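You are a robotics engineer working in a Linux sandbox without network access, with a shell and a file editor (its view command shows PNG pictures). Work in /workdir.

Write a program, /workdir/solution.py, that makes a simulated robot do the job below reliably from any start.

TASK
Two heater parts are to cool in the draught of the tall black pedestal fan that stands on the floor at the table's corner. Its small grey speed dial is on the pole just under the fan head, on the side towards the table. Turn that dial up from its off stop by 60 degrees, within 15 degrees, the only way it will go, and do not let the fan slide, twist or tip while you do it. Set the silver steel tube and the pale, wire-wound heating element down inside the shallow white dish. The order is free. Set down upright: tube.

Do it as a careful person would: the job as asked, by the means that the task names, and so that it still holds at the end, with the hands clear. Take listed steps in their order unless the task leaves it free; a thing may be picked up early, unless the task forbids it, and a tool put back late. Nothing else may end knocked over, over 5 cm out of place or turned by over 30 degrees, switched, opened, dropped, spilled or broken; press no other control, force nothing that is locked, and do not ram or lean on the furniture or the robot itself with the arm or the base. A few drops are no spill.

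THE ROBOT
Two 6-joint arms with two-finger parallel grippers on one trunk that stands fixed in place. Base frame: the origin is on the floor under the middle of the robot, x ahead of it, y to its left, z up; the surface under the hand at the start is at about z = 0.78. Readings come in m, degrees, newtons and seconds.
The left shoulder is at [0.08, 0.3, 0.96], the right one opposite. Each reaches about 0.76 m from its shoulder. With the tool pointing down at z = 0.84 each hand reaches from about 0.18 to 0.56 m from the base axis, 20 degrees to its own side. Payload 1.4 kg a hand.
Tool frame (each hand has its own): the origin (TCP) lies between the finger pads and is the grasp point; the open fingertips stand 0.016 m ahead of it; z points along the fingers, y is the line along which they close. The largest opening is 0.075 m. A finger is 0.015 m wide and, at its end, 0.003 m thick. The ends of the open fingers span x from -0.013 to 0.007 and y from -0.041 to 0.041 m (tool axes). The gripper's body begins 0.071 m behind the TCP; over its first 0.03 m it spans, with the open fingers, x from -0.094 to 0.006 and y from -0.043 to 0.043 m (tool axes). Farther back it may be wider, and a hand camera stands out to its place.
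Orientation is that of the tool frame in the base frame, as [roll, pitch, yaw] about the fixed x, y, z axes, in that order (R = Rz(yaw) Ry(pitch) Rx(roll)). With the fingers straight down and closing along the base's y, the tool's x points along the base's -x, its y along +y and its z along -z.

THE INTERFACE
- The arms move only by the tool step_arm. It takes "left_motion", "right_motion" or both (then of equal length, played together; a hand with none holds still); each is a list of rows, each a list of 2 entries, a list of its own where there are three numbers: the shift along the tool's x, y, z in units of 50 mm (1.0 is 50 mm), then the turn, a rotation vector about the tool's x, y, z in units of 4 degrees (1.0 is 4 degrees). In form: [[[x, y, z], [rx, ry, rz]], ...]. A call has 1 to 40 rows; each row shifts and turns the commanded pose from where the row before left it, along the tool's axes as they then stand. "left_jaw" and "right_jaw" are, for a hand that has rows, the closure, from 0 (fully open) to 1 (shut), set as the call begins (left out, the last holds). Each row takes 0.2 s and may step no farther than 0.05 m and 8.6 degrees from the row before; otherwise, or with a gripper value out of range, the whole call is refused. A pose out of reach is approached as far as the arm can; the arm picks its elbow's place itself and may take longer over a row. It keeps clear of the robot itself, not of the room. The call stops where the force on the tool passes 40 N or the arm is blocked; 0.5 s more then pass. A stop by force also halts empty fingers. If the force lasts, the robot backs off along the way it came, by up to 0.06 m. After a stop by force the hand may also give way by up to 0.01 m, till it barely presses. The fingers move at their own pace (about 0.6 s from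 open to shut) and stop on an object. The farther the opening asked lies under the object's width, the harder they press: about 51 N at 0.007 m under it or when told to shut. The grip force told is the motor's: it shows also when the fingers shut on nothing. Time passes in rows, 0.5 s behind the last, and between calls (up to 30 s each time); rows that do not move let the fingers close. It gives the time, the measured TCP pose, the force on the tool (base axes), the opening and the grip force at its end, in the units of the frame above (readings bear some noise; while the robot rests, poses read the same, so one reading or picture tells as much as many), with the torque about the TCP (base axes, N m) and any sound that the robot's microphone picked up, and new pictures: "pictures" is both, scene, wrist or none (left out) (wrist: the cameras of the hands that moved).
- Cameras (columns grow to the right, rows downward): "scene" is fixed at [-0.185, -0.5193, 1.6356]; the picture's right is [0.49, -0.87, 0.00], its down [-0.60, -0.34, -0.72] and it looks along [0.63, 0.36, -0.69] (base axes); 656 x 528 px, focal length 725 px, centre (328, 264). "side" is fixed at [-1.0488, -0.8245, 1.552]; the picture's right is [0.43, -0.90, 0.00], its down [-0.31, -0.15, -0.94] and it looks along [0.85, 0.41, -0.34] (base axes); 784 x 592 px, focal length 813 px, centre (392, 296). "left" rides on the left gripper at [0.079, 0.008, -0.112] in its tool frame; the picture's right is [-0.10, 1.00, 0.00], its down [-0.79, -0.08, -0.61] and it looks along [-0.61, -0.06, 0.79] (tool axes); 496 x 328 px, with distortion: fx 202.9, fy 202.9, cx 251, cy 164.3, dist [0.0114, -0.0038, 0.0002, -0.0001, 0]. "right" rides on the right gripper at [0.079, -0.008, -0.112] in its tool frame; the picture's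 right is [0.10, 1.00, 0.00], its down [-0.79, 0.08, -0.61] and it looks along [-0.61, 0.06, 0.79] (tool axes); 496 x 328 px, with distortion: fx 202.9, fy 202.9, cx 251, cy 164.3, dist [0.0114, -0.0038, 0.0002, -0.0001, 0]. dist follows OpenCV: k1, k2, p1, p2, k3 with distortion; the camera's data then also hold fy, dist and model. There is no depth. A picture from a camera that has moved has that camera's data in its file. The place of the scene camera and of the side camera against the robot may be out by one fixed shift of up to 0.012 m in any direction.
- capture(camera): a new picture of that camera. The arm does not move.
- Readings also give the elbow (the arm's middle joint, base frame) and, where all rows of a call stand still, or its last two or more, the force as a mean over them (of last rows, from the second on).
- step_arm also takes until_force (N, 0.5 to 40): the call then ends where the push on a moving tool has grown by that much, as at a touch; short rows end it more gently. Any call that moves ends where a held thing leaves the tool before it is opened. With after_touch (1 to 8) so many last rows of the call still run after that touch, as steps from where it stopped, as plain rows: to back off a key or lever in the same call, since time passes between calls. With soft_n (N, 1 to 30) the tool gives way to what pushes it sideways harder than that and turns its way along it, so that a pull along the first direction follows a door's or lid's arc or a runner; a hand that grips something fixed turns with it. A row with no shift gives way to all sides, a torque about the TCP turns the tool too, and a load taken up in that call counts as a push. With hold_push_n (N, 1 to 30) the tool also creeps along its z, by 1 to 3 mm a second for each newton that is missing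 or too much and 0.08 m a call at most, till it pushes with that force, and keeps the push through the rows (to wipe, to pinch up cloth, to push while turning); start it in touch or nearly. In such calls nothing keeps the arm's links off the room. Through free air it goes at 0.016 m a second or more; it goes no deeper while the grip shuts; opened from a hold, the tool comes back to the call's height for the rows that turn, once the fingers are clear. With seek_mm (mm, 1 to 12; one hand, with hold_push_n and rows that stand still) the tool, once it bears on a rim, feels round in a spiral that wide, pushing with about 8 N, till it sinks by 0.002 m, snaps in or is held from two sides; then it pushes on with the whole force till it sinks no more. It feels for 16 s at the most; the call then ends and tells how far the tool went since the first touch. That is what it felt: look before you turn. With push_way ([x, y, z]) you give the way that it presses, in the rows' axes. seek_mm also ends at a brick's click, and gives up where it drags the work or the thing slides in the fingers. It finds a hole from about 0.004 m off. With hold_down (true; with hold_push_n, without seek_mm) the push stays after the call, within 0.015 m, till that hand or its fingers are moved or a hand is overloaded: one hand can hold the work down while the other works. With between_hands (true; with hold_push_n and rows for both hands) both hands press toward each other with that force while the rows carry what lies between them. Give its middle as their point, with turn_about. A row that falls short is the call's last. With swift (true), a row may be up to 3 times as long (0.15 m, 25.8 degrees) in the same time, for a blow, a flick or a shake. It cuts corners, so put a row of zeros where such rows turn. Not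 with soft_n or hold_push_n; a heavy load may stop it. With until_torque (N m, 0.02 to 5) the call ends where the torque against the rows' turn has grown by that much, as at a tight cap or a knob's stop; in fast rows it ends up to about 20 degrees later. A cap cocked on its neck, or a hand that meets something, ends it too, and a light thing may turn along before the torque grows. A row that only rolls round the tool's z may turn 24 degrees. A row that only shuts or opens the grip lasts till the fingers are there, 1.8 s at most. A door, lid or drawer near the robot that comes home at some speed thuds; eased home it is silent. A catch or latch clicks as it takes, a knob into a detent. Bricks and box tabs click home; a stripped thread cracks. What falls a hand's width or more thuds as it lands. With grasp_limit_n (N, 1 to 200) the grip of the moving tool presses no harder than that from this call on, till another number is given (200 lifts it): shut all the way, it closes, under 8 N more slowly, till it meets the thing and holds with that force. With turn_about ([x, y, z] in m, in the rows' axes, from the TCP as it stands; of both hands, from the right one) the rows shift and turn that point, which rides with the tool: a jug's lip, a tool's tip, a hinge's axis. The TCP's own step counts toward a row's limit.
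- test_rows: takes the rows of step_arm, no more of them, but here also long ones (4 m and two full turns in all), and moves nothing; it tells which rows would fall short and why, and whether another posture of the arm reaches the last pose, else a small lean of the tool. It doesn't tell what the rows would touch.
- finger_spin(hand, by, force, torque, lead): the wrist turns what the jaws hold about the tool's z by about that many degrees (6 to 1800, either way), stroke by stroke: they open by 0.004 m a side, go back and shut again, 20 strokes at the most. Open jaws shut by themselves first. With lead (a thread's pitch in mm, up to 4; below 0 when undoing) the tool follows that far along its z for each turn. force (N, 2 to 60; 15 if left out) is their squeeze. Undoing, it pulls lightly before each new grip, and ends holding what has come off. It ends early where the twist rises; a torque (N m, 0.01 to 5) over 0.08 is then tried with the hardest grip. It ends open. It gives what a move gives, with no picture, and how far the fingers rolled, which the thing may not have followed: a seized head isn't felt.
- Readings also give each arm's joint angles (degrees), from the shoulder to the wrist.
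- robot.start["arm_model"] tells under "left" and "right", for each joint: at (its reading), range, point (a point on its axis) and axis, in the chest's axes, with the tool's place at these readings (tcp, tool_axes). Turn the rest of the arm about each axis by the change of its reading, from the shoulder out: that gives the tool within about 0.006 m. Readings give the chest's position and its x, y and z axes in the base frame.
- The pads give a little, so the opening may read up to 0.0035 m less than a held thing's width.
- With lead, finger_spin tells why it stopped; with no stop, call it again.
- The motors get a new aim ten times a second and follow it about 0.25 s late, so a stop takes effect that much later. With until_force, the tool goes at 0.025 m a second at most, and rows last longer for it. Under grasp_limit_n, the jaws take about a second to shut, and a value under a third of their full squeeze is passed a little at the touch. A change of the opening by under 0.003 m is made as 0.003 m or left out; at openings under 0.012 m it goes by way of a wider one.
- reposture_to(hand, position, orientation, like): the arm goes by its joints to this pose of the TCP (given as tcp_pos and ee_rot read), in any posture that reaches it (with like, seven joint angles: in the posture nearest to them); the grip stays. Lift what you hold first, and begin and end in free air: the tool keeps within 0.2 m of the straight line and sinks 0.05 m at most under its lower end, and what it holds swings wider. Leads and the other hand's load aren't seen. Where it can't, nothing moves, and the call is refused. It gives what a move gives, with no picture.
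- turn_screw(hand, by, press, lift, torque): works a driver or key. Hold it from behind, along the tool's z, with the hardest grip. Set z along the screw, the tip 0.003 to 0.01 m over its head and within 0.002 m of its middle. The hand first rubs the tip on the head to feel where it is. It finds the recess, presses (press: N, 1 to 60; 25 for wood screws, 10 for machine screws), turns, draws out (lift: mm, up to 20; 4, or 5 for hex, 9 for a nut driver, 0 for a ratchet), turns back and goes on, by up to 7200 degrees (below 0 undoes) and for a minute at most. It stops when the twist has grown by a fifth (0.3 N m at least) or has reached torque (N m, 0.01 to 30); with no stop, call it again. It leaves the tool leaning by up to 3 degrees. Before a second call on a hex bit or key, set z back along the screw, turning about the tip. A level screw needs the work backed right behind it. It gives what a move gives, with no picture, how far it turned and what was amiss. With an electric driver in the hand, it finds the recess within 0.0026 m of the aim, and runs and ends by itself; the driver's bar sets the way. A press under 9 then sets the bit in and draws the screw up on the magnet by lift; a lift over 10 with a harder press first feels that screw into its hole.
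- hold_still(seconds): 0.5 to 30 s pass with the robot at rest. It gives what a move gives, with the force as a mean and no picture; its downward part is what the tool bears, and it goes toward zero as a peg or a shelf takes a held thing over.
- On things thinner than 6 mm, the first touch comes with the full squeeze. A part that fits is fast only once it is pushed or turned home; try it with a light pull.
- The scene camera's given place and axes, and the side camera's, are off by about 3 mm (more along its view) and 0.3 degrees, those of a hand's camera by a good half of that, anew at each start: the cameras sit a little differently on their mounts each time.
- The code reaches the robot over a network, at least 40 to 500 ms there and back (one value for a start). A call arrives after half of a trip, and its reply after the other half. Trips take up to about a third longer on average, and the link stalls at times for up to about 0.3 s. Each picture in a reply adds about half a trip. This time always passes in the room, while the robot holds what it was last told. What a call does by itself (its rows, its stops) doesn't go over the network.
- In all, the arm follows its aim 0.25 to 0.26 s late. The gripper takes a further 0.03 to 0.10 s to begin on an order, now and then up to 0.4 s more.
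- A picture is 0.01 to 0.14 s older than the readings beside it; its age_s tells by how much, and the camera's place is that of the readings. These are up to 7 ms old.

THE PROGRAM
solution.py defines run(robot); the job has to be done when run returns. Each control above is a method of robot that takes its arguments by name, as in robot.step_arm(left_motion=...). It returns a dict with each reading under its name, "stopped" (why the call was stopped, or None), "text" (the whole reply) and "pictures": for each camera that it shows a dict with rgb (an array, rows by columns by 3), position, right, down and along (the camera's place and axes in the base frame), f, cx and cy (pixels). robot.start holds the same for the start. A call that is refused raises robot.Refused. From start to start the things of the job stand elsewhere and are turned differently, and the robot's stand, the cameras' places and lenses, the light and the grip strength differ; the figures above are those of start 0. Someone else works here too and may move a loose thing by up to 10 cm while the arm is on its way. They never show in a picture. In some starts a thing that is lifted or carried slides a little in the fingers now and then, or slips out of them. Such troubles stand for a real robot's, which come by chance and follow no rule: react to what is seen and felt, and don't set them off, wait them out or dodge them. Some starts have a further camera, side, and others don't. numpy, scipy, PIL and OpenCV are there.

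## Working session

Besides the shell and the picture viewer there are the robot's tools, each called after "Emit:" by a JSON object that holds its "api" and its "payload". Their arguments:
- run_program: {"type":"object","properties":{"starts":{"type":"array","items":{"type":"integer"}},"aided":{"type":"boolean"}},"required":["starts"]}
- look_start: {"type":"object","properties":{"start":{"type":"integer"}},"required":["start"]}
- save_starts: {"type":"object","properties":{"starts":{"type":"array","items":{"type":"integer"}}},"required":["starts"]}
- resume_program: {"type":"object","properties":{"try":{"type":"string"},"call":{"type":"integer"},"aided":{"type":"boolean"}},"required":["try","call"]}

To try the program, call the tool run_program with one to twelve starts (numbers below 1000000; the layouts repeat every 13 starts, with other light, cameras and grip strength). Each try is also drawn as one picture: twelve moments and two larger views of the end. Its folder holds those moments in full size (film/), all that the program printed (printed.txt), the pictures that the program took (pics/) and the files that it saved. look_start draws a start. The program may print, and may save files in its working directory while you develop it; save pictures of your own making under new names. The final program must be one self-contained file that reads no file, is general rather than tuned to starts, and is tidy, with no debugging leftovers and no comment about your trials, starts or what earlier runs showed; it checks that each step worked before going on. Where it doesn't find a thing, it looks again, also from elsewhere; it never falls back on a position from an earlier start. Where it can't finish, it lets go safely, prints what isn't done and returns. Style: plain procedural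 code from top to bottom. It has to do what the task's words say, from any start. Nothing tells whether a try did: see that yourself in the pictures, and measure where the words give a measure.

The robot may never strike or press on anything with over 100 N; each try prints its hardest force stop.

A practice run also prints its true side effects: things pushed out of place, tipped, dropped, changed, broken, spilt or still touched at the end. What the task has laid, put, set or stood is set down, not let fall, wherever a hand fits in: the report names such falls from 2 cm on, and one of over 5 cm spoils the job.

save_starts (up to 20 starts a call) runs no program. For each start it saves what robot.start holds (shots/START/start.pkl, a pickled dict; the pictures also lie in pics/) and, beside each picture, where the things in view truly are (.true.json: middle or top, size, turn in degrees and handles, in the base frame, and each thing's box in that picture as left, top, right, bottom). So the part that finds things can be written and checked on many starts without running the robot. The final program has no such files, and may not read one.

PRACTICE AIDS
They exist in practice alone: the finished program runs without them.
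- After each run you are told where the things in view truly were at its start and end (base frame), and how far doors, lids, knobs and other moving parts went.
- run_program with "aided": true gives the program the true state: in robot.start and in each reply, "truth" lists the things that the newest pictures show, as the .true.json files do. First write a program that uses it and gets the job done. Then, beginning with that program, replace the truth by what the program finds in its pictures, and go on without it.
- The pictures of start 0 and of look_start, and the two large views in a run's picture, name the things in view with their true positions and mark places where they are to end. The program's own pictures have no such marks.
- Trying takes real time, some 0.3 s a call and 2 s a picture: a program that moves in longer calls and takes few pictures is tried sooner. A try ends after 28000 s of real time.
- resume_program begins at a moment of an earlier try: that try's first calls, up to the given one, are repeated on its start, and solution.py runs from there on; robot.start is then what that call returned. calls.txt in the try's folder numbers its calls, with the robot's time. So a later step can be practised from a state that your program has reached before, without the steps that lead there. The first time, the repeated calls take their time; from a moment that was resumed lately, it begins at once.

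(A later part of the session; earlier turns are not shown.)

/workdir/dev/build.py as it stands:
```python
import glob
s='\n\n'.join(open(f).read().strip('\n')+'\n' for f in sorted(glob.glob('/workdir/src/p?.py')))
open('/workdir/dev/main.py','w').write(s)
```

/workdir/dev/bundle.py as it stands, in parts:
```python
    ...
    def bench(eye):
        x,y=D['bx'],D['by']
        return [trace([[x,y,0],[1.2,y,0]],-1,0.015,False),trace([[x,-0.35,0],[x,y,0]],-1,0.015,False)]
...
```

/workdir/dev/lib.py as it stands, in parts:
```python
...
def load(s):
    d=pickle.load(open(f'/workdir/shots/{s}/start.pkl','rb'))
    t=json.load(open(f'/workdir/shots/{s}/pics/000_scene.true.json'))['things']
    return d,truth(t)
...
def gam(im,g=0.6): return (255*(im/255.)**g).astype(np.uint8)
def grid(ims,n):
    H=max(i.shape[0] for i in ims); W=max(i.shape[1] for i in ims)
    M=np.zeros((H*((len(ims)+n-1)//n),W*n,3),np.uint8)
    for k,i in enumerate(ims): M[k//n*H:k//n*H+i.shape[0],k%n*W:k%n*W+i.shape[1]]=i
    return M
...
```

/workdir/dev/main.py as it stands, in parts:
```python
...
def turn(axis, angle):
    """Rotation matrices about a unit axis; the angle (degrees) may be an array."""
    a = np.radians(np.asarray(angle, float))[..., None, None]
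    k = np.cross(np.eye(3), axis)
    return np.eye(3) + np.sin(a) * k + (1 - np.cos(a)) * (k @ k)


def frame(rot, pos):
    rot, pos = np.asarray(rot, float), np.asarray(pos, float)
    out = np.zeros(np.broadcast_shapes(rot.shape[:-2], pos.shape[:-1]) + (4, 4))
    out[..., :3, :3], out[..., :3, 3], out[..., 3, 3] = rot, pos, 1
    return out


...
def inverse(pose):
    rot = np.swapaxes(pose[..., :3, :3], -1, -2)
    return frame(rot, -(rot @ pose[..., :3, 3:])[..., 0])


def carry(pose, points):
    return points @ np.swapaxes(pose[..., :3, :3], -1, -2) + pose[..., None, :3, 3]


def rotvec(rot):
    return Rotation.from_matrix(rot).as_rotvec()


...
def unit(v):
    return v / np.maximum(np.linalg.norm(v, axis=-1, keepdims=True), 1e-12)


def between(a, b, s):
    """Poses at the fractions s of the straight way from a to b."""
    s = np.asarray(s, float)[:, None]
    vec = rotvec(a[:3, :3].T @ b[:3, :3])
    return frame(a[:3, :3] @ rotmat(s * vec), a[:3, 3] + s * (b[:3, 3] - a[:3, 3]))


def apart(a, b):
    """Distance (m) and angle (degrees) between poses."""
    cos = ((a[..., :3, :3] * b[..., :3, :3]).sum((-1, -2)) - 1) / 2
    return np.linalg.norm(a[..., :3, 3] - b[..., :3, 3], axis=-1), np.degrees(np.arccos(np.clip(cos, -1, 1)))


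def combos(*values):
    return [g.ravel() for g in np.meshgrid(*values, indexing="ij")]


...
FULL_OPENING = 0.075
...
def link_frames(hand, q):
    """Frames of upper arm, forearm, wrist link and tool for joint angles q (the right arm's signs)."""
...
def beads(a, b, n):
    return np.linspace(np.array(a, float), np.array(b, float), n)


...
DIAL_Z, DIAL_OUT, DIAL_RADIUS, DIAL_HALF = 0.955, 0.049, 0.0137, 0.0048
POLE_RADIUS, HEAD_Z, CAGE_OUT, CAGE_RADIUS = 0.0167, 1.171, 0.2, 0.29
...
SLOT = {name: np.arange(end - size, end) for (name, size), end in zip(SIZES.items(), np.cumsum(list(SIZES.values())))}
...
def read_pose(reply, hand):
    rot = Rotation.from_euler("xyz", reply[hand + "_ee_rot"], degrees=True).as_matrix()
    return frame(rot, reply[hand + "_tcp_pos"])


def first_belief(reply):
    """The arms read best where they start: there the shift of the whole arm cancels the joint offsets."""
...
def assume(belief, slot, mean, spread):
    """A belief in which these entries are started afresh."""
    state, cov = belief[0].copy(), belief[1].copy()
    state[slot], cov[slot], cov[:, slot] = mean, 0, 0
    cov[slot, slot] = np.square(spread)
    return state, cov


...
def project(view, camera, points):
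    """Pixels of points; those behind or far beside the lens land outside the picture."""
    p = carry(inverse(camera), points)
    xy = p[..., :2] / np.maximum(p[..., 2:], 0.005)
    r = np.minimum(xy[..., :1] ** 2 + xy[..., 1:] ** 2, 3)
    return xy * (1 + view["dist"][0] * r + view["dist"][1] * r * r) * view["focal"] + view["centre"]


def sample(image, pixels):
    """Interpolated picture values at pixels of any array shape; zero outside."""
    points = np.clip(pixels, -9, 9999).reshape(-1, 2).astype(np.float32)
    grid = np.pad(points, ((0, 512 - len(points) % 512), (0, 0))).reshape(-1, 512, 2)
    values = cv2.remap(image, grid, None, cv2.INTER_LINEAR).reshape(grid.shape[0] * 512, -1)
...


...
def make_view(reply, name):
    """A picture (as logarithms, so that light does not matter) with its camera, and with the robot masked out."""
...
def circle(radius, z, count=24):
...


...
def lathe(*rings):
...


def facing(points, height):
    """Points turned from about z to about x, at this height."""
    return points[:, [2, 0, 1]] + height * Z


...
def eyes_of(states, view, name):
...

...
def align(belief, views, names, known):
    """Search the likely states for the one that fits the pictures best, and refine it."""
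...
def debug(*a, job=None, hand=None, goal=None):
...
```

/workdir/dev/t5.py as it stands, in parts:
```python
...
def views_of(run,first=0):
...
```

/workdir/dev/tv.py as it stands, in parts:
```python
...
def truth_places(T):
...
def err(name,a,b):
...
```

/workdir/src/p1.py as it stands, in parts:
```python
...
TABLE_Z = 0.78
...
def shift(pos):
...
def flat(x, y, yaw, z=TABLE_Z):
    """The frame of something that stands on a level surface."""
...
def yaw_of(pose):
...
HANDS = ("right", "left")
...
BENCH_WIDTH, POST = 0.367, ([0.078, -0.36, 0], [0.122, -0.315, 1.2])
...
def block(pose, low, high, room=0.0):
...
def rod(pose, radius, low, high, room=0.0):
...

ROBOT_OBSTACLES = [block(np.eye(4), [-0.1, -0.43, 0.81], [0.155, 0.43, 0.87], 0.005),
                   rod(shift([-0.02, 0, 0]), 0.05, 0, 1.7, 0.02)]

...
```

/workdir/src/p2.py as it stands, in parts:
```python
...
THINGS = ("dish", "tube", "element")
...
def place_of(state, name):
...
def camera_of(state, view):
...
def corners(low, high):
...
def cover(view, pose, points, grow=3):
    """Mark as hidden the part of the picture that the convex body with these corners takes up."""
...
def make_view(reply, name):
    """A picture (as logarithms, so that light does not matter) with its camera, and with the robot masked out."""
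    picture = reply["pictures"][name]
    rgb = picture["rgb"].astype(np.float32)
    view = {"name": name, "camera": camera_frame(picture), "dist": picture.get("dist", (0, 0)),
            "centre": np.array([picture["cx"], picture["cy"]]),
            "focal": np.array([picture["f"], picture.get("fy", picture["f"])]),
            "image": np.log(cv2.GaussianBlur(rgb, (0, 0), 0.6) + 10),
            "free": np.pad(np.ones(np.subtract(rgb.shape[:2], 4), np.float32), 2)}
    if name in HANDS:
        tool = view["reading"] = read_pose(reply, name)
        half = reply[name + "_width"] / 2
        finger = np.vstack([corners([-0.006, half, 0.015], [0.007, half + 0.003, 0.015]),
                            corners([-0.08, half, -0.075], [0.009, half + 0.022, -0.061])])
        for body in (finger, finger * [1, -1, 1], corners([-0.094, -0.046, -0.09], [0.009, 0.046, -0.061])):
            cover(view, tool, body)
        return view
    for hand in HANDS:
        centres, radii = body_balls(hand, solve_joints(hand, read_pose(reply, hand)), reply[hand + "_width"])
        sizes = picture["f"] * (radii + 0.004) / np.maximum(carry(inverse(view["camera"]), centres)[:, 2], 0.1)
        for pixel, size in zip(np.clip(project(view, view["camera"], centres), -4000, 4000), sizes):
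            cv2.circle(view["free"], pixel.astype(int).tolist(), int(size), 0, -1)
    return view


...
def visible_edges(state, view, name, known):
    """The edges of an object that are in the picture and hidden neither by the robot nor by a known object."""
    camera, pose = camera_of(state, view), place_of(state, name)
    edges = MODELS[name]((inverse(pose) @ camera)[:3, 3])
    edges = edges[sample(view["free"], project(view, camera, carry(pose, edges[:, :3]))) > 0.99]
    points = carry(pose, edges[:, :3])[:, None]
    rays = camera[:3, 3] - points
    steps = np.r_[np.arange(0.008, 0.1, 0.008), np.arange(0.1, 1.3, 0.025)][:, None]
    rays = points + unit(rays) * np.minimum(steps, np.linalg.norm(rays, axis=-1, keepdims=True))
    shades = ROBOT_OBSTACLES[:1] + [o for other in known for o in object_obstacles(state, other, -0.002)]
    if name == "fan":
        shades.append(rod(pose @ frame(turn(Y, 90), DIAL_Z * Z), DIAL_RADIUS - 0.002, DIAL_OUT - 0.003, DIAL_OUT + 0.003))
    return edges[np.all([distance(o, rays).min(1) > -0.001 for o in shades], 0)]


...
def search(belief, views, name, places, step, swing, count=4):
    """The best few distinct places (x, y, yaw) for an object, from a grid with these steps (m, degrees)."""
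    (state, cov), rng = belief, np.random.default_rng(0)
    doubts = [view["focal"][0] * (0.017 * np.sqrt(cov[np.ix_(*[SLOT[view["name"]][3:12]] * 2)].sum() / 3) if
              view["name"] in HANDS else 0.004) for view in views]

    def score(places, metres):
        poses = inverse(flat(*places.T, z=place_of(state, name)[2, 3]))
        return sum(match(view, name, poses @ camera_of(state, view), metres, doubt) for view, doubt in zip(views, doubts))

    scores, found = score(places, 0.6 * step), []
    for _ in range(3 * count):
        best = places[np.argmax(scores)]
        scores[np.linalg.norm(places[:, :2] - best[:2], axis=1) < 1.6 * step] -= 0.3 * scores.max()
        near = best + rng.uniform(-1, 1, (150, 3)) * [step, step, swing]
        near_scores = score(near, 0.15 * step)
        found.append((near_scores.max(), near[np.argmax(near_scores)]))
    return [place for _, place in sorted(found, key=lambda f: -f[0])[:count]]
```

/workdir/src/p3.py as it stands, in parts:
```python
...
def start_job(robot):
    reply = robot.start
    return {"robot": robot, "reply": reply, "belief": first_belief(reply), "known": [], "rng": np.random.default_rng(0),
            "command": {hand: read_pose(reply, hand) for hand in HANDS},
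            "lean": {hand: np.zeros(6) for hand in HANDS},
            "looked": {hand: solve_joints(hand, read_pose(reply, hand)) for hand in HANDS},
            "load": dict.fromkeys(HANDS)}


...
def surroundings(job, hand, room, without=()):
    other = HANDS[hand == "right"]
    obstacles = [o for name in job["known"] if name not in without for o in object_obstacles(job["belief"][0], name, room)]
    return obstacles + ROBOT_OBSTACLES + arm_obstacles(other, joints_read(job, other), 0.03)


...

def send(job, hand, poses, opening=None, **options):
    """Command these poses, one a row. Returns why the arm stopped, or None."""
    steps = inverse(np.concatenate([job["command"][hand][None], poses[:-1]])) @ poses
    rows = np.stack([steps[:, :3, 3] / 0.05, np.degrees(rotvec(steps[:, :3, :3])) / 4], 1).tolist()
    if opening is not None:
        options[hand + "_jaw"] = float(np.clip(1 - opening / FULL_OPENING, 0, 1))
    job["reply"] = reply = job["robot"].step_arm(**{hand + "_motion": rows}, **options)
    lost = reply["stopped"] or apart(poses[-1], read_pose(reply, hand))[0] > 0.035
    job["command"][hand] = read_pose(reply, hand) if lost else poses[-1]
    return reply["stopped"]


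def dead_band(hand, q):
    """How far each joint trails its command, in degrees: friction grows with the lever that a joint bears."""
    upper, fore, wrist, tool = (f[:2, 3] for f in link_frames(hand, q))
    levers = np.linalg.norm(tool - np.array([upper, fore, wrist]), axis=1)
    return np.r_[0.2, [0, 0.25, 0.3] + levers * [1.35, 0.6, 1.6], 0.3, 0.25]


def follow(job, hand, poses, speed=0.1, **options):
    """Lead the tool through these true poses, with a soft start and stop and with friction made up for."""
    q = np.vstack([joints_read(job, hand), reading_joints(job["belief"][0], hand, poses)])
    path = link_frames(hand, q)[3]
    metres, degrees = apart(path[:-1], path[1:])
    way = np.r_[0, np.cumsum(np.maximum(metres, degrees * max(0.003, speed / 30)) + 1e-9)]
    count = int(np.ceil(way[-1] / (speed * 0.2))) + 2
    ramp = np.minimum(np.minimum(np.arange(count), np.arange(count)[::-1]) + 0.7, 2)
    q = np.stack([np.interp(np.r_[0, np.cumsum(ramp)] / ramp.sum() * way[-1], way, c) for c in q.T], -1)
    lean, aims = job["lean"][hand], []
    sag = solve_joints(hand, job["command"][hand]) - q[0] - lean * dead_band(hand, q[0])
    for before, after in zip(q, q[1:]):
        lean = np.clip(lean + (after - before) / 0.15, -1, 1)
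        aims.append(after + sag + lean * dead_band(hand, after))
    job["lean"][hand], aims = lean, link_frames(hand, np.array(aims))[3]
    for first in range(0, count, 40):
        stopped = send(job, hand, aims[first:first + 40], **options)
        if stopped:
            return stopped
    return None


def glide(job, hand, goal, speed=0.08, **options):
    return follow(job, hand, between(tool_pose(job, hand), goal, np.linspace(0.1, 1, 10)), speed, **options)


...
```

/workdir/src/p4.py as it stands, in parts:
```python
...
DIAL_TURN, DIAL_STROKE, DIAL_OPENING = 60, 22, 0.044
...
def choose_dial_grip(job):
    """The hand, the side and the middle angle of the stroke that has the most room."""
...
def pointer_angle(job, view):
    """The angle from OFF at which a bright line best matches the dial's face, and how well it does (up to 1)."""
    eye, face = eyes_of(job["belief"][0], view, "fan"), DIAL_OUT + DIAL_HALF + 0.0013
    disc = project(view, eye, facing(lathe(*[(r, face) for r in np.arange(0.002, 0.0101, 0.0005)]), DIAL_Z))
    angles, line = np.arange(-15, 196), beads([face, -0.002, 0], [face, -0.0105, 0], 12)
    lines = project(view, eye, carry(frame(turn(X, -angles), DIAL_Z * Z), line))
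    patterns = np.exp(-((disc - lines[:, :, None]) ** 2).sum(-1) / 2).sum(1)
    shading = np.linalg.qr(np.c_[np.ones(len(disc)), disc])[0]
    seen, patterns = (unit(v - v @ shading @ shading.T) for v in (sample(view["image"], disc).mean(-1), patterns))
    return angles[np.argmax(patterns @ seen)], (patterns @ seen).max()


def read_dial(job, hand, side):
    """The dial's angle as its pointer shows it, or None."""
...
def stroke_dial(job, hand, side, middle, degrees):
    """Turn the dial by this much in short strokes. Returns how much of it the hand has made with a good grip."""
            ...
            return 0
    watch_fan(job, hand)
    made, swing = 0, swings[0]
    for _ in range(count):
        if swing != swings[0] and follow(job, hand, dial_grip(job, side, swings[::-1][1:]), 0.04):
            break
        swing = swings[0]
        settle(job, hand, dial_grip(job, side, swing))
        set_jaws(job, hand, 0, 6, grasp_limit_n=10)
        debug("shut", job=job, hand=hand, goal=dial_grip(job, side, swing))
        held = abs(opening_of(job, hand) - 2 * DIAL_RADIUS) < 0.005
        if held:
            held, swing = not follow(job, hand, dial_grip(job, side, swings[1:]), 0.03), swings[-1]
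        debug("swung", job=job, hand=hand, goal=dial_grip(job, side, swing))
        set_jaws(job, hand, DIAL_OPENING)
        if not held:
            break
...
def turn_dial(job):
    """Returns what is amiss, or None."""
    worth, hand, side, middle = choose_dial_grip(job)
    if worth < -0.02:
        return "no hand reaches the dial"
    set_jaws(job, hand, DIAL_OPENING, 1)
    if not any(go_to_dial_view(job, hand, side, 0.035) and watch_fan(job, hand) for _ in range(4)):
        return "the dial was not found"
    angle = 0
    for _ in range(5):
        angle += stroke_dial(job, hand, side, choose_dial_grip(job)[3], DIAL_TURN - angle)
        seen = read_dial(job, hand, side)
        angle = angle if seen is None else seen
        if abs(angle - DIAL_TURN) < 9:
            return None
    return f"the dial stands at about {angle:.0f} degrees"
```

```bash
cd /workdir; python - <<'E'
p=open('src/p3.py').read()
a=p.index('def send('); b=p.index('def dead_band')
p=p[:a]+'''def send(job, hand, poses, opening=None, **options):
    """Command these poses, one a row unless a step is too long for that. Returns why the arm stopped, or None."""
    poses = np.concatenate([job["command"][hand][None], poses])
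    metres, degrees = apart(poses[:-1], poses[1:])
    parts = np.maximum(metres / 0.048, degrees / 8.3).astype(int) + 1
    poses = np.concatenate([between(a, b, np.arange(1, n + 1) / n) for a, b, n in zip(poses, poses[1:], parts)])
    if opening is not None:
        options[hand + "_jaw"] = float(np.clip(1 - opening / FULL_OPENING, 0, 1))
    for batch in np.array_split(poses, (len(poses) + 39) // 40):
        steps = inverse(np.concatenate([job["command"][hand][None], batch[:-1]])) @ batch
        rows = np.stack([steps[:, :3, 3] / 0.05, np.degrees(rotvec(steps[:, :3, :3])) / 4], 1).tolist()
        job["reply"] = reply = job["robot"].step_arm(**{hand + "_motion": rows}, **options)
        job["clicks"] += "click" in str(reply.get("heard"))
        lost = reply["stopped"] or apart(batch[-1], read_pose(reply, hand))[0] > 0.04
        job["command"][hand] = read_pose(reply, hand) if lost else batch[-1]
        if lost:
            debug("lost", job=job, hand=hand)
            return reply["stopped"] or "fell short"
    return None


'''+p[b:]
a=p.index('    job["lean"][hand], aims'); b=p.index('def glide')
p=p[:a]+'''    job["lean"][hand] = lean
    return send(job, hand, link_frames(hand, np.array(aims))[3], **options)


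'''+p[b:]
p=p.replace('"known": [],','"known": [], "clicks": 0,')
open('src/p3.py','w').write(p)
p=open('src/p4.py').read()
p=p.replace("grasp_limit_n=10","grasp_limit_n=30")
open('src/p4.py','w').write(p)
E
cd dev; python build.py; grep -c click ../runs/008_start*/debug.txt; cat > t8.py <<'E'
from t5 import *
import os
if not os.path.exists('ptr.pkl'):
    D=[]
    for run,f in [('007_start0',0),('004_start8',33),('004_start0',33)]+[(f'008_start{s}',0) for s in(1,3,5,6,8)]:
        for i,v,b,now in views_of(run,f):
            eye=eyes_of(b[0],v,'fan'); e=eye[:3,3]-[DIAL_OUT+DIAL_HALF,0,DIAL_Z]; v.pop('evidence',0)
            if unit(e)[0]>0.3 and sample(v['free'],project(v,eye,np.array([[DIAL_OUT,0,DIAL_Z]])))[0]>.9: D.append((v,eye,now))
    pickle.dump(D,open('ptr.pkl','wb'))
D=pickle.load(open('ptr.pkl','rb'))
def ptr(view,eye,h=.0011,sh=0.6,sig=1.,R=.0101,deg=1,pen=0.):
    face=DIAL_OUT+DIAL_HALF+h
    disc = project(view, eye, facing(lathe(*[(r, face) for r in np.arange(0.002, R, 0.0005)]), DIAL_Z))
    angles,du,dv=combos(np.arange(-15,196,2),*[np.linspace(-sh,sh,5 if sh else 1)]*2); line=beads([face,-.002,0],[face,-.0105,0],10)
    lines=project(view,eye,carry(frame(turn(X,-angles),DIAL_Z*Z),line))+np.c_[du,dv][:,None]
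    pat=np.exp(-((disc.astype('f4')-lines[:,:,None].astype('f4'))**2).sum(-1)/2/sig**2).sum(1)
    d=disc-disc.mean(0); shading=np.linalg.qr(np.c_[np.ones(len(d)),d] if deg==1 else np.c_[np.ones(len(d)),d,d**2,d[:,0]*d[:,1]])[0]
    seen,pat=(unit(v-v@shading@shading.T) for v in(sample(view['image'],disc).mean(-1),pat))
    s=pat@seen-pen*(du**2+dv**2); return angles[np.argmax(s)],s.max()
print(len(D),[round(n) for _,_,n in D])
for k in(dict(sh=0,h=.0009),dict(sh=0,h=.0011),dict(sh=0,h=.0013),dict(sh=0,deg=2),dict(sh=.8),dict(sh=.8,pen=.1),dict(sh=.8,pen=.1,deg=2),dict(sh=.8,pen=.1,R=.0091)):
    o=np.array([ptr(v,e,**k) for v,e,n in D]); er=o[:,0]-[n for _,_,n in D]
    print(k,'rms %.1f'%np.sqrt((er**2).mean()),'sure %.2f %.2f'%(o[:,1].mean(),o[:,1].min()),[int(round(e)) for e,d in zip(er,D) if d[2]>5])
E
python t8.py
```

```text
../runs/008_start1/debug.txt:1
../runs/008_start3/debug.txt:1
../runs/008_start5/debug.txt:1
../runs/008_start6/debug.txt:1
../runs/008_start8/debug.txt:1
28 [0, 60, 0, 0, 0, 0, 0, 0, 0, 0, 0, 0, 0, 0, 17, 60, 0, 60, 0, 0, 42, 42, 60, 60, 60, 60, 60, 60]
{'sh': 0, 'h': 0.0009} rms 4.8 sure 0.74 0.29 [5, 6, 5, 3, 5, 5, 4, -5, 5, -1, 6, 8]
{'sh': 0, 'h': 0.0011} rms 3.8 sure 0.69 0.24 [1, 4, 1, 1, 3, -1, 0, -11, 1, -5, 2, 4]
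{'sh': 0, 'h': 0.0013} rms 4.6 sure 0.63 0.19 [-3, 4, -3, -1, 1, -3, -4, -17, -1, -9, 0, -2]
{'sh': 0, 'deg': 2} rms 4.0 sure 0.77 0.46 [3, 6, 1, 1, 5, -1, 0, -9, 3, -5, 2, 4]
{'sh': 0.8} rms 6.6 sure 0.70 0.30 [-1, 8, 1, 3, 3, -3, 6, -1, -3, -5, 6, 10]
{'sh': 0.8, 'pen': 0.1} rms 4.6 sure 0.69 0.25 [1, 4, 5, 1, 3, -1, 0, -11, 1, -5, 2, 4]
{'sh': 0.8, 'pen': 0.1, 'deg': 2} rms 3.8 sure 0.77 0.46 [3, 6, 1, 1, 5, -1, 0, -9, 3, -5, 2, 4]
{'sh': 0.8, 'pen': 0.1, 'R': 0.0091} rms 4.6 sure 0.82 0.45 [3, 6, 3, 1, 3, -1, 4, -11, 3, -5, 4, 4]
```

```bash
cd /workdir; python - <<'E'
p=open('src/p4.py').read()
p=p.replace("DIAL_HALF + 0.0013","DIAL_HALF + 0.0011")
p=p.replace('''    shading = np.linalg.qr(np.c_[np.ones(len(disc)), disc])[0]
''','''    u, v = (disc - disc.mean(0)).T
    shading = np.linalg.qr(np.c_[np.ones(len(disc)), u, v, u * u, u * v, v * v])[0]
''').replace("(unit(v - v @ shading @ shading.T) for v in","(unit(a - a @ shading @ shading.T) for a in")
a=p.index("    angle = 0\n")
p=p[:a]+'''    angle = 0
    for _ in range(5):
        clicks = job["clicks"]
        made = stroke_dial(job, hand, side, choose_dial_grip(job)[3], DIAL_TURN - angle)
        seen, in_detent = read_dial(job, hand, side), job["clicks"] > clicks
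        if seen is None and not in_detent:
            return "the dial's pointer could not be read"
        angle = angle + made if seen is None else seen
        if abs(angle - DIAL_TURN) < (20 if in_detent else 7):
            return None
    return f"the dial stands at about {angle:.0f} degrees"
'''
open('src/p4.py','w').write(p)
E
cd dev; python build.py; cat > t9.py <<'E'
from tv import *
ims=[]
for s in (4,7,2):
    d,T=load(s); P=truth_places(T); b=first_belief(d)
    for k in P: b=assume(b,SLOT[k],P[k],[.001,.001,.3])
    v=make_view(d,'scene'); b,_,tal=align(b,[v],list(P),list(P)); print(tal)
    eye=eyes_of(b[0],v,'fan'); k=3
    im=cv2.resize(gam(d['pictures']['scene']['rgb'][:,:,::-1],.55),None,fx=k,fy=k,interpolation=cv2.INTER_CUBIC)
    for x,col in((.19,(0,0,255)),(.21,(0,255,255))):
        pp=(project(v,eye,facing(circle(.29,x,120),HEAD_Z))+.5)*k-.5
        for a in pp: cv2.circle(im,a.round().astype(int).tolist(),2,col,-1)
    c=(project(v,eye,np.array([[.2,0,HEAD_Z]]))[0]*k).astype(int); x0=max(c[0]-300,0)
    ims.append(im[:950,x0:x0+650])
cv2.imwrite('/workdir/v/a.png',grid(ims,3))
E
python t9.py
```

```text
{'fan': array([131.536, 161.   ]), 'bench': array([50.077, 56.   ]), 'dish': array([118.695, 128.   ]), 'tube': array([44.822, 72.   ]), 'element': array([10.021, 11.   ])}
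{'fan': array([103.258, 120.   ]), 'bench': array([67.076, 74.   ]), 'dish': array([107.834, 128.   ]), 'tube': array([0., 0.]), 'element': array([53.635, 60.   ])}
{'fan': array([149.972, 173.   ]), 'bench': array([44.733, 59.   ]), 'dish': array([84.713, 91.   ]), 'tube': array([54.812, 72.   ]), 'element': array([32.159, 42.   ])}
```

View /workdir/v/a.png

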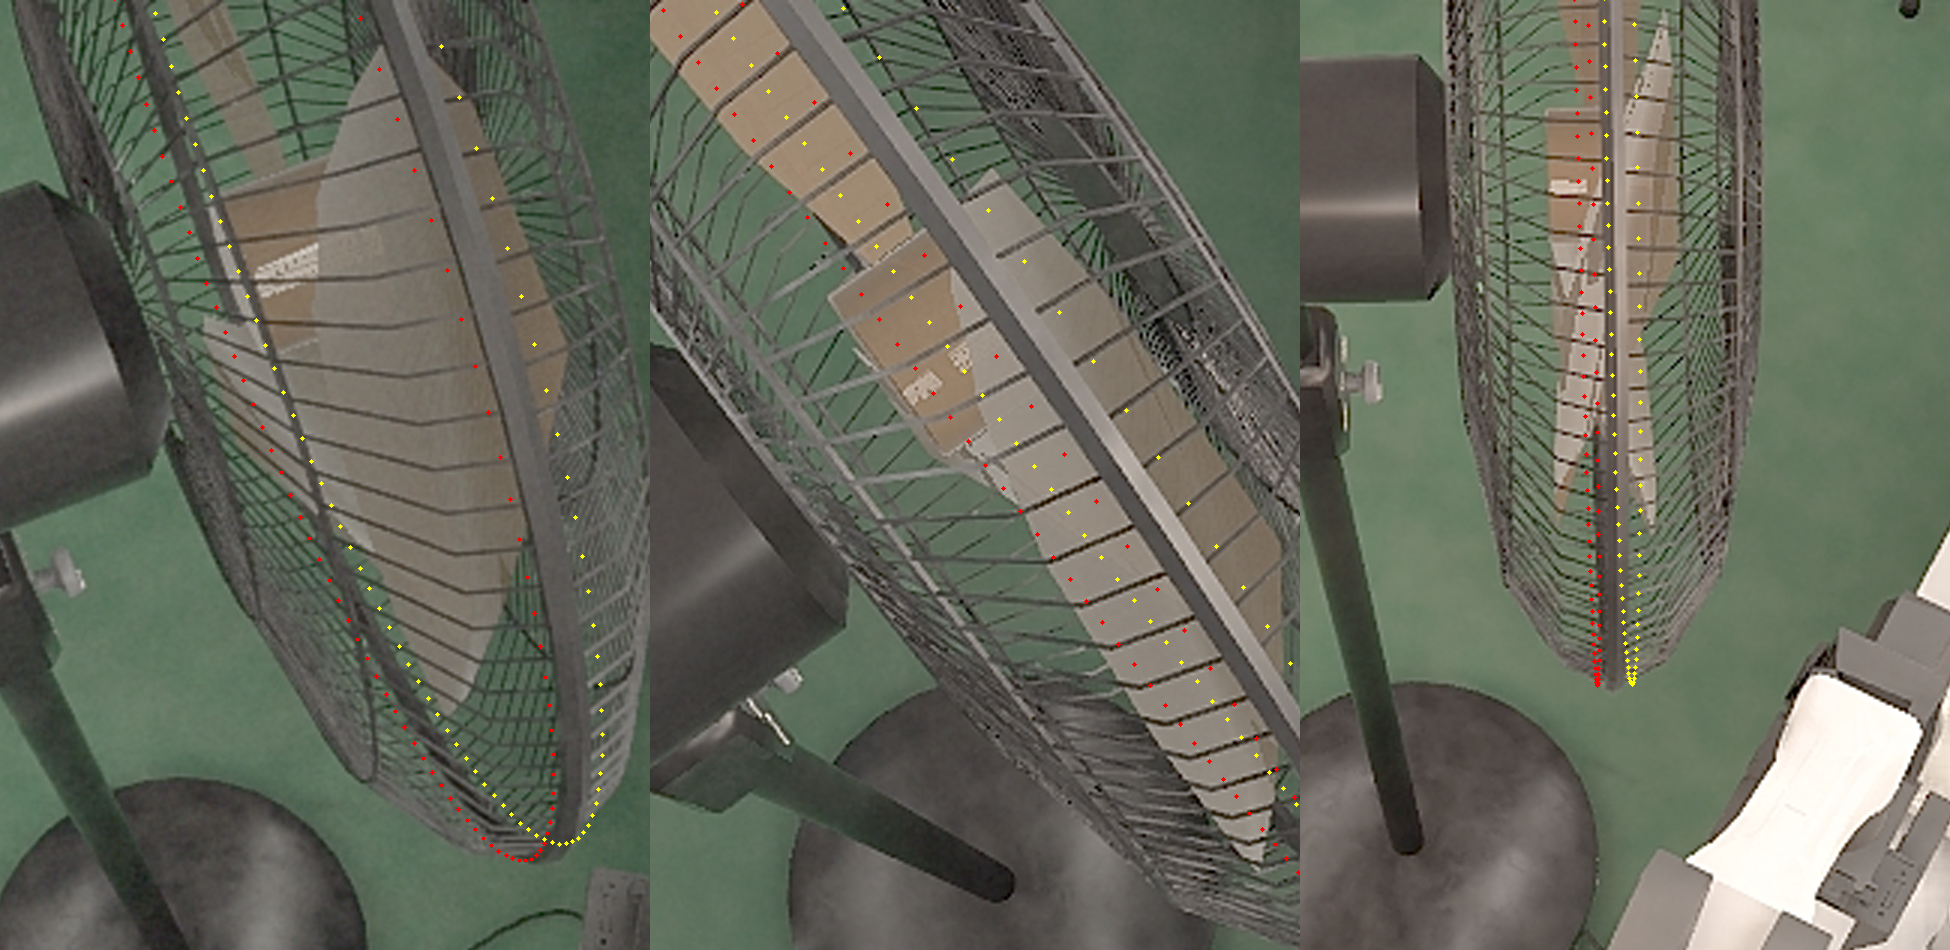

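```bash
cd /workdir; cat > src/p3b.py <<'E'
# ---------------------------------------------------------------- finding the objects


def guess_bench(belief, views):
    """Where the corner of a pale, colourless top fits best into a plan of the room at table height."""
    cells = np.stack(combos(*[np.arange(-130, 131) / 100] * 2, [TABLE_Z]), -1).reshape(261, 261, 3)
    plan = 0
    for view in views:
        low, high = view["image"].min(-1), view["image"].max(-1)
        pale = np.clip((low - 1.5 * (high - low) - np.percentile(high, 95) + 0.7) / 0.2, -1, 1)
        plan = plan + sample((pale * view["free"]).astype(np.float32), project(view, camera_of(belief[0], view), cells))
    x, y = np.meshgrid(np.arange(-8, 55), np.arange(-33, 8), indexing="ij")
    pattern = np.where((x >= 0) & (y < 0), 1, -1) * ((x < 8) | (y >= -8))
    options = []
    for yaw in range(-90, 91, 2):
        turned = cells @ turn(Z, yaw).T
        scores = cv2.matchTemplate(sample(plan, turned[..., 1::-1] * 100 + 130), pattern.astype(np.float32), cv2.TM_CCORR)
        corners_ = turned[8:, 33:][:scores.shape[0], :scores.shape[1], :2]
        scores[np.linalg.norm(corners_, axis=-1) > 0.9] = 0
        options.append((scores.max(), *corners_.reshape(-1, 2)[np.argmax(scores)], yaw))
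    return [np.array(max(options)[1:])]


def guess_fan(belief, views):
    """Places for the fan: on the floor near the bench's corner, facing the bench."""
    x, y, swing = combos(np.arange(-0.4, 0.8, 0.025), np.arange(0.1, 0.8, 0.025), np.arange(-45, 46, 15))
    poses = place_of(belief[0], "bench") @ flat(x, y, np.degrees(np.arctan2(-0.18 - y, 0.5 - x)) + swing)
    return search(belief, views, "fan", np.c_[poses[:, :2, 3], yaw_of(poses)], 0.025, 12)


def guess_thing(belief, views, name):
    """Places for a loose thing on the bench."""
    step, swing = {"dish": (0.016, 8), "tube": (0.008, 180), "element": (0.012, 10)}[name]
    x, y, yaw = combos(np.arange(0, 0.85, step), np.arange(-0.005, -BENCH_WIDTH, -step), np.arange(0, 180, 1.5 * swing))
    poses = place_of(belief[0], "bench") @ flat(x, y, yaw)
    return search(belief, views, name, np.c_[poses[:, :2, 3], yaw_of(poses)], step, swing)


def find(job, views, name):
    """Look for an object in these pictures, and take it into the belief if it shows well enough."""
    others = [other for other in job["known"] if other != name]
    if name in THINGS:
        guesses, spread = guess_thing(job["belief"], views, name), [0.008, 0.008, 6]
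    else:
        guesses, spread = (guess_fan if name == "fan" else guess_bench)(job["belief"], views), [0.015, 0.015, 6 if name == "fan" else 2]
    fits = [align(assume(job["belief"], SLOT[name], guess, spread), views, [name], others + [name]) for guess in guesses]
    belief, score, tally = max(fits, key=lambda fit: fit[1])
    found, visible = tally[name]
    debug("find", name, belief[0][SLOT[name]], round(score), tally[name].round(), [round(f[1]) for f in fits])
    if found < max(20, 0.5 * visible):
        return False
    job["belief"], job["known"] = belief, others + [name]
    return True
E
python - <<'E'
p=open('/workdir/src/p2.py').read()
p=p.replace('''        return view
    for hand in HANDS:
''','''        return view
    cover(view, DECK[1], corners(-DECK[2], DECK[2]), 1)
    for hand in HANDS:
''').replace("shades = ROBOT_OBSTACLES[:1] + [","shades = [DECK] + [")
p=p.replace('''    doubts = [view["focal"][0] * (0.017 * np.sqrt(cov[np.ix_(*[SLOT[view["name"]][3:12]] * 2)].sum() / 3) if
              view["name"] in HANDS else 0.004) for view in views]
''','''    states = state + rng.normal(size=(30, len(state))) @ np.linalg.cholesky(cov).T
    doubts = [0.8 * view["focal"][0] * np.linalg.norm(camera_of(states, view)[:, :3, 2].std(0)) for view in views]
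''')
open('/workdir/src/p2.py','w').write(p)
p=open('/workdir/src/p1.py').read()
p=p.replace('''ROBOT_OBSTACLES = [block(np.eye(4), [-0.1, -0.43, 0.81], [0.155, 0.43, 0.87], 0.005),
                   rod(shift([-0.02, 0, 0]), 0.05, 0, 1.7, 0.02)]''','''DECK = block(np.eye(4), [-0.1, -0.43, 0.81], [0.155, 0.43, 0.87], 0.005)
MAST = rod(shift([-0.02, 0, 0]), 0.05, 0, 1.7, 0.02)''')
open('/workdir/src/p1.py','w').write(p)
p=open('/workdir/src/p3.py').read().replace("ROBOT_OBSTACLES","[DECK, MAST]")
open('/workdir/src/p3.py','w').write(p)
E
cd dev; cat build.py; sed -i 's/p?\.py/p*.py/' build.py; python build.py; cat > t10.py <<'E'
from tv import *
D=[]; main.debug=lambda *a,**k: D.append(a)
side=int(sys.argv[1])
for s in map(int,sys.argv[2:]):
    d,T=load(s); P=truth_places(T)
    class R: start=d
    job=start_job(R); views=[make_view(d,c) for c in d['pictures'] if side or c!='side']; out=''; t=time.time()
    for n in('bench','fan','dish','tube','element'):
        ok=find(job,views,n); a=D[-1]; e=err(n,a[2],P[n]).round().astype(int)
        out+=' | %s%s %d,%d,%d %d/%d'%('' if ok else '!',n[:2],*e,*a[4])
    print(s,'%.0fs'%(time.time()-t),out,flush=True)
E
export OMP_NUM_THREADS=1 OPENBLAS_NUM_THREADS=1; (python t10.py 0 0 1 2 3 4 5 6 7 8 9 > /tmp/o1 2>&1 &  python t10.py 0 10 11 12 13 14 15 16 17 18 19 > /tmp/o2 2>&1; wait); cat /tmp/o1 /tmp/o2
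```

```text
import glob
s='\n\n'.join(open(f).read().strip('\n')+'\n' for f in sorted(glob.glob('/workdir/src/p?.py')))
open('/workdir/dev/main.py','w').write(s)
0 8s  | !be 244,201,-22 18/115 | fa 15,14,-1 239/276 | !di -1,50,0 71/158 | tu 8,7,0 51/82 | el 6,2,-1 79/111
1 7s  | !be 381,303,21 39/104 | fa 18,19,-1 240/317 | !di 10,147,23 30/98 | !tu -148,436,0 27/72 | !el 437,162,5 36/79
2 8s  | !be 377,217,-32 27/124 | fa 0,6,1 291/325 | di -1,12,0 94/119 | tu 323,352,0 29/39 | el -1,0,0 86/120
3 8s  | !be 288,166,-36 30/151 | fa -2,4,0 248/296 | di 0,2,0 75/93 | tu 1,2,0 55/73 | el 0,1,1 89/101
4 8s  | !be 385,327,-40 49/130 | fa -1,5,0 282/324 | !di 53,352,-78 18/95 | !tu 0,361,0 62/144 | !el 117,53,11 52/107
5 8s  | !be 46,94,-8 69/151 | fa 1,-4,0 216/284 | di 2,-6,0 151/221 | tu -1,-5,0 78/138 | el 2,-5,1 61/78
6 8s  | be 272,-260,0 88/137 | fa 20,14,-20 134/159 | di 3,9,0 129/187 | !tu 639,-569,0 49/134 | el 517,-415,-62 39/56
7 7s  | be -5,7,0 110/121 | fa -6,3,12 171/282 | di -5,2,0 111/181 | !tu -37,-137,0 27/65 | el -6,1,1 108/142
8 8s  | be 0,-6,0 117/126 | fa 4,-5,0 214/302 | di 2,-9,0 92/119 | tu -13,8,0 51/81 | el -2,9,-4 94/139
9 8s  | be 385,329,-45 65/87 | fa 44,-64,15 116/202 | !di -2,26,0 0/0 | tu -12,153,0 20/34 | !el 512,-149,9 34/69
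10 7s  | !be 237,172,-25 24/134 | fa 2,7,0 262/302 | !di 278,387,11 7/44 | tu 0,1,0 51/76 | el 1,1,0 111/140
11 7s  | !be 522,233,-42 56/125 | fa 4,-4,0 267/304 | !di 103,423,10 15/65 | !tu 209,470,0 73/182 | !el 110,479,26 75/166
12 8s  | be 3,9,-1 92/126 | fa 3,3,-1 222/252 | di 4,-2,1 174/254 | tu 3,-2,0 53/78 | el 1,-1,1 109/138
13 8s  | !be 287,210,-27 21/106 | fa 21,1,1 269/309 | !di -212,226,86 41/118 | tu 9,-6,0 55/85 | el 5,-1,-1 82/116
14 8s  | !be 396,262,-36 11/75 | fa 13,6,-89 187/222 | !di -91,295,-35 20/66 | !tu -53,451,0 29/71 | el 165,341,53 26/51
15 8s  | !be 382,226,-32 20/124 | fa -3,-4,1 270/320 | di 2,20,0 71/122 | tu -131,62,0 61/114 | el 0,-1,1 73/100
16 8s  | !be 334,168,-42 33/160 | fa 10,-3,-3 230/288 | di 3,-3,0 68/94 | tu 2,-2,0 61/79 | el 0,-2,0 81/99
17 7s  | !be 409,321,-41 43/119 | fa 0,-5,0 266/315 | !di 190,469,-62 3/9 | !tu 186,190,0 25/72 | !el -97,309,66 59/166
18 8s  | be -9,19,0 109/131 | fa -2,22,0 161/226 | di -1,18,0 132/210 | tu 5,0,0 38/71 | !el 0,17,-1 81/167
19 8s  | be 9,4,0 104/134 | fa 1,6,-5 155/197 | di 5,2,0 158/218 | tu -275,-151,0 37/72 | el 6,6,0 103/139
```

```bash
cd /workdir/dev; cat > t11.py <<'E'
from tv import *
ims=[]
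for s in (0,1,6,9):
    d,T=load(s); b=first_belief(d); row=[]
    for c in('scene','right','left'):
        view=make_view(d,c)
        cells = np.stack(combos(*[np.arange(-130, 131) / 100] * 2, [TABLE_Z]), -1).reshape(261, 261, 3)
        low, high = view["image"].min(-1), view["image"].max(-1)
        pale = np.clip((low - 1.5 * (high - low) - np.percentile(high, 95) + 0.7) / 0.2, -1, 1)
        m=sample((pale * view["free"]).astype(np.float32), project(view, camera_of(b[0], view), cells))
        ims.append(cv2.cvtColor((m[::-1,::-1]*127+128).astype(np.uint8),cv2.COLOR_GRAY2BGR))
cv2.imwrite('/workdir/v/a.png',grid(ims,6))
E
python t11.py
```

```text
(no output)
```

View /workdir/v/a.png

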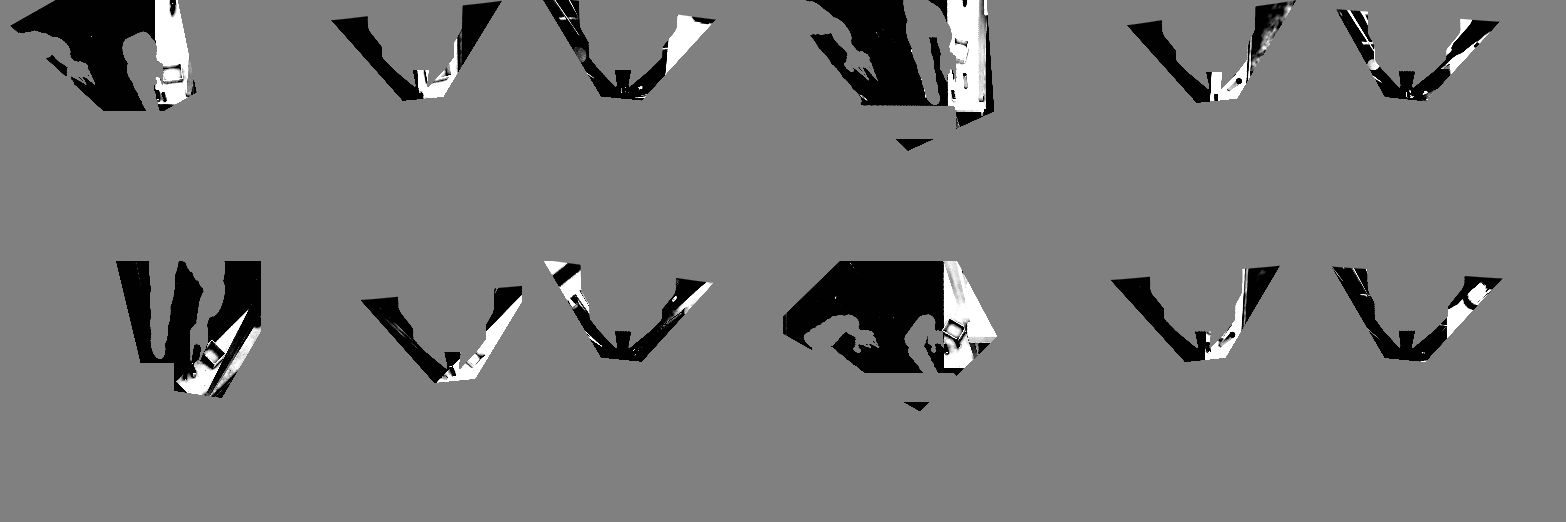

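```bash
cd /workdir; python - <<'E'
p=open('/workdir/src/p3b.py').read()
a=p.index('    x, y = np.meshgrid(np.arange(-8, 55)'); b=p.index('def guess_fan')
p=p[:a]+'''    plan, pattern, options = plan.clip(-0.3, 1), np.full((90, 43), -1, np.float32), []
    pattern[10:, :33] = 1
    for yaw in range(-90, 91, 2):
        turned = (cells @ turn(Z, yaw).T)[..., :2]
        scores = cv2.filter2D(sample(plan, turned[..., ::-1] * 100 + 130), -1, pattern, anchor=(33, 10))
        scores[np.linalg.norm(turned, axis=-1) > 0.8] = 0
        options.append((scores.max(), *turned.reshape(-1, 2)[np.argmax(scores)], yaw))
    return [np.array(max(options)[1:])]


'''+p[b:]
open('/workdir/src/p3b.py','w').write(p)
E
cd dev; python build.py; cat > run10.sh <<'E'
export OMP_NUM_THREADS=1 OPENBLAS_NUM_THREADS=1; (python t10.py $1 0 1 2 3 4 5 6 7 8 9 > /tmp/o1 2>&1 &  python t10.py $1 10 11 12 13 14 15 16 17 18 19 > /tmp/o2 2>&1; wait); cat /tmp/o1 /tmp/o2
E
sh run10.sh 0
```

```text
0 9s  | !be 459,135,-10 33/97 | fa 15,14,-1 239/276 | !di -1,50,0 71/158 | tu 8,7,0 51/82 | el 6,2,-1 79/111
1 9s  | be 10,11,-1 74/99 | fa 13,5,-1 216/317 | di 6,-5,-1 88/115 | tu 0,-2,0 122/143 | el 1,0,-1 90/116
2 9s  | be 4,9,-1 83/104 | fa 5,-1,0 236/329 | di 3,-5,-1 100/122 | tu 1,-4,0 82/109 | el -1,1,-1 85/108
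3 9s  | be -1,16,-1 69/120 | fa 0,-3,0 243/286 | di -4,-8,0 72/95 | tu 5,3,0 41/74 | el -7,1,2 60/95
4 9s  | be 4,1,-1 88/106 | fa 3,-2,0 286/324 | di 1,-5,0 146/172 | tu 0,0,0 90/137 | !el -25,-198,-74 38/118
5 9s  | be 409,-6,0 53/90 | fa -8,10,-1 209/289 | !di 38,-3,2 78/237 | !tu 793,48,0 25/84 | !el 211,165,-54 39/86
6 9s  | be 9,8,0 91/118 | fa 20,4,-15 142/159 | di 8,0,-1 125/185 | !tu 8,7,0 57/140 | el 6,8,0 98/139
7 9s  | be -8,17,0 95/122 | !fa 18,-25,-1 120/279 | di -7,18,0 115/209 | !tu -40,-129,0 32/69 | !el 56,-261,-66 44/89
8 9s  | be 0,-6,0 117/126 | fa 4,-5,0 214/302 | di 2,-9,0 92/119 | tu -13,8,0 51/81 | el -2,9,-4 94/139
9 9s  | be -10,9,0 100/123 | fa -1,3,4 231/290 | di -3,0,0 137/174 | tu -3,0,0 104/144 | el -4,1,1 85/113
10 8s  | be -2,7,0 84/99 | fa 1,-2,0 256/294 | di 2,-5,0 93/117 | tu -2,2,0 52/79 | el 1,4,-1 96/140
11 8s  | be 8,0,0 100/111 | fa 0,-2,0 206/299 | di 4,-3,1 119/151 | tu 3,-5,0 54/71 | el 3,-3,0 139/179
12 9s  | be -1,7,0 117/128 | fa 6,2,0 200/253 | di 8,0,0 148/260 | tu 6,0,0 57/85 | !el 255,-217,80 42/138
13 8s  | be 8,-13,0 101/131 | fa 11,-1,2 267/309 | di 5,-6,-1 145/202 | tu 5,-4,0 54/72 | el 4,-3,-1 92/116
14 8s  | be 11,10,0 72/95 | fa 6,-4,5 216/321 | di 18,-8,-1 66/107 | tu 8,-3,0 107/142 | el 6,1,0 95/118
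15 9s  | be 7,2,-1 91/110 | fa 5,-5,0 217/315 | di 3,-8,-1 116/154 | tu 4,-6,0 81/109 | el 2,-3,0 110/139
16 8s  | be 12,17,-1 81/121 | fa 11,-11,0 178/279 | di 6,-8,-1 61/103 | !tu 9,-5,0 28/63 | !el 199,27,26 40/130
17 8s  | be 5,-2,0 99/111 | fa 0,-3,0 269/313 | di 0,-4,0 142/169 | tu 0,-1,0 104/139 | !el -22,-188,-82 35/105
18 9s  | be 0,11,0 117/122 | fa 3,5,0 224/259 | di 6,2,0 155/233 | tu 7,-1,0 44/71 | !el 95,118,53 31/97
19 9s  | be 4,6,0 104/134 | fa -5,17,-5 156/198 | di 2,7,0 157/218 | tu 3,10,0 78/121 | el 2,9,0 112/139
```

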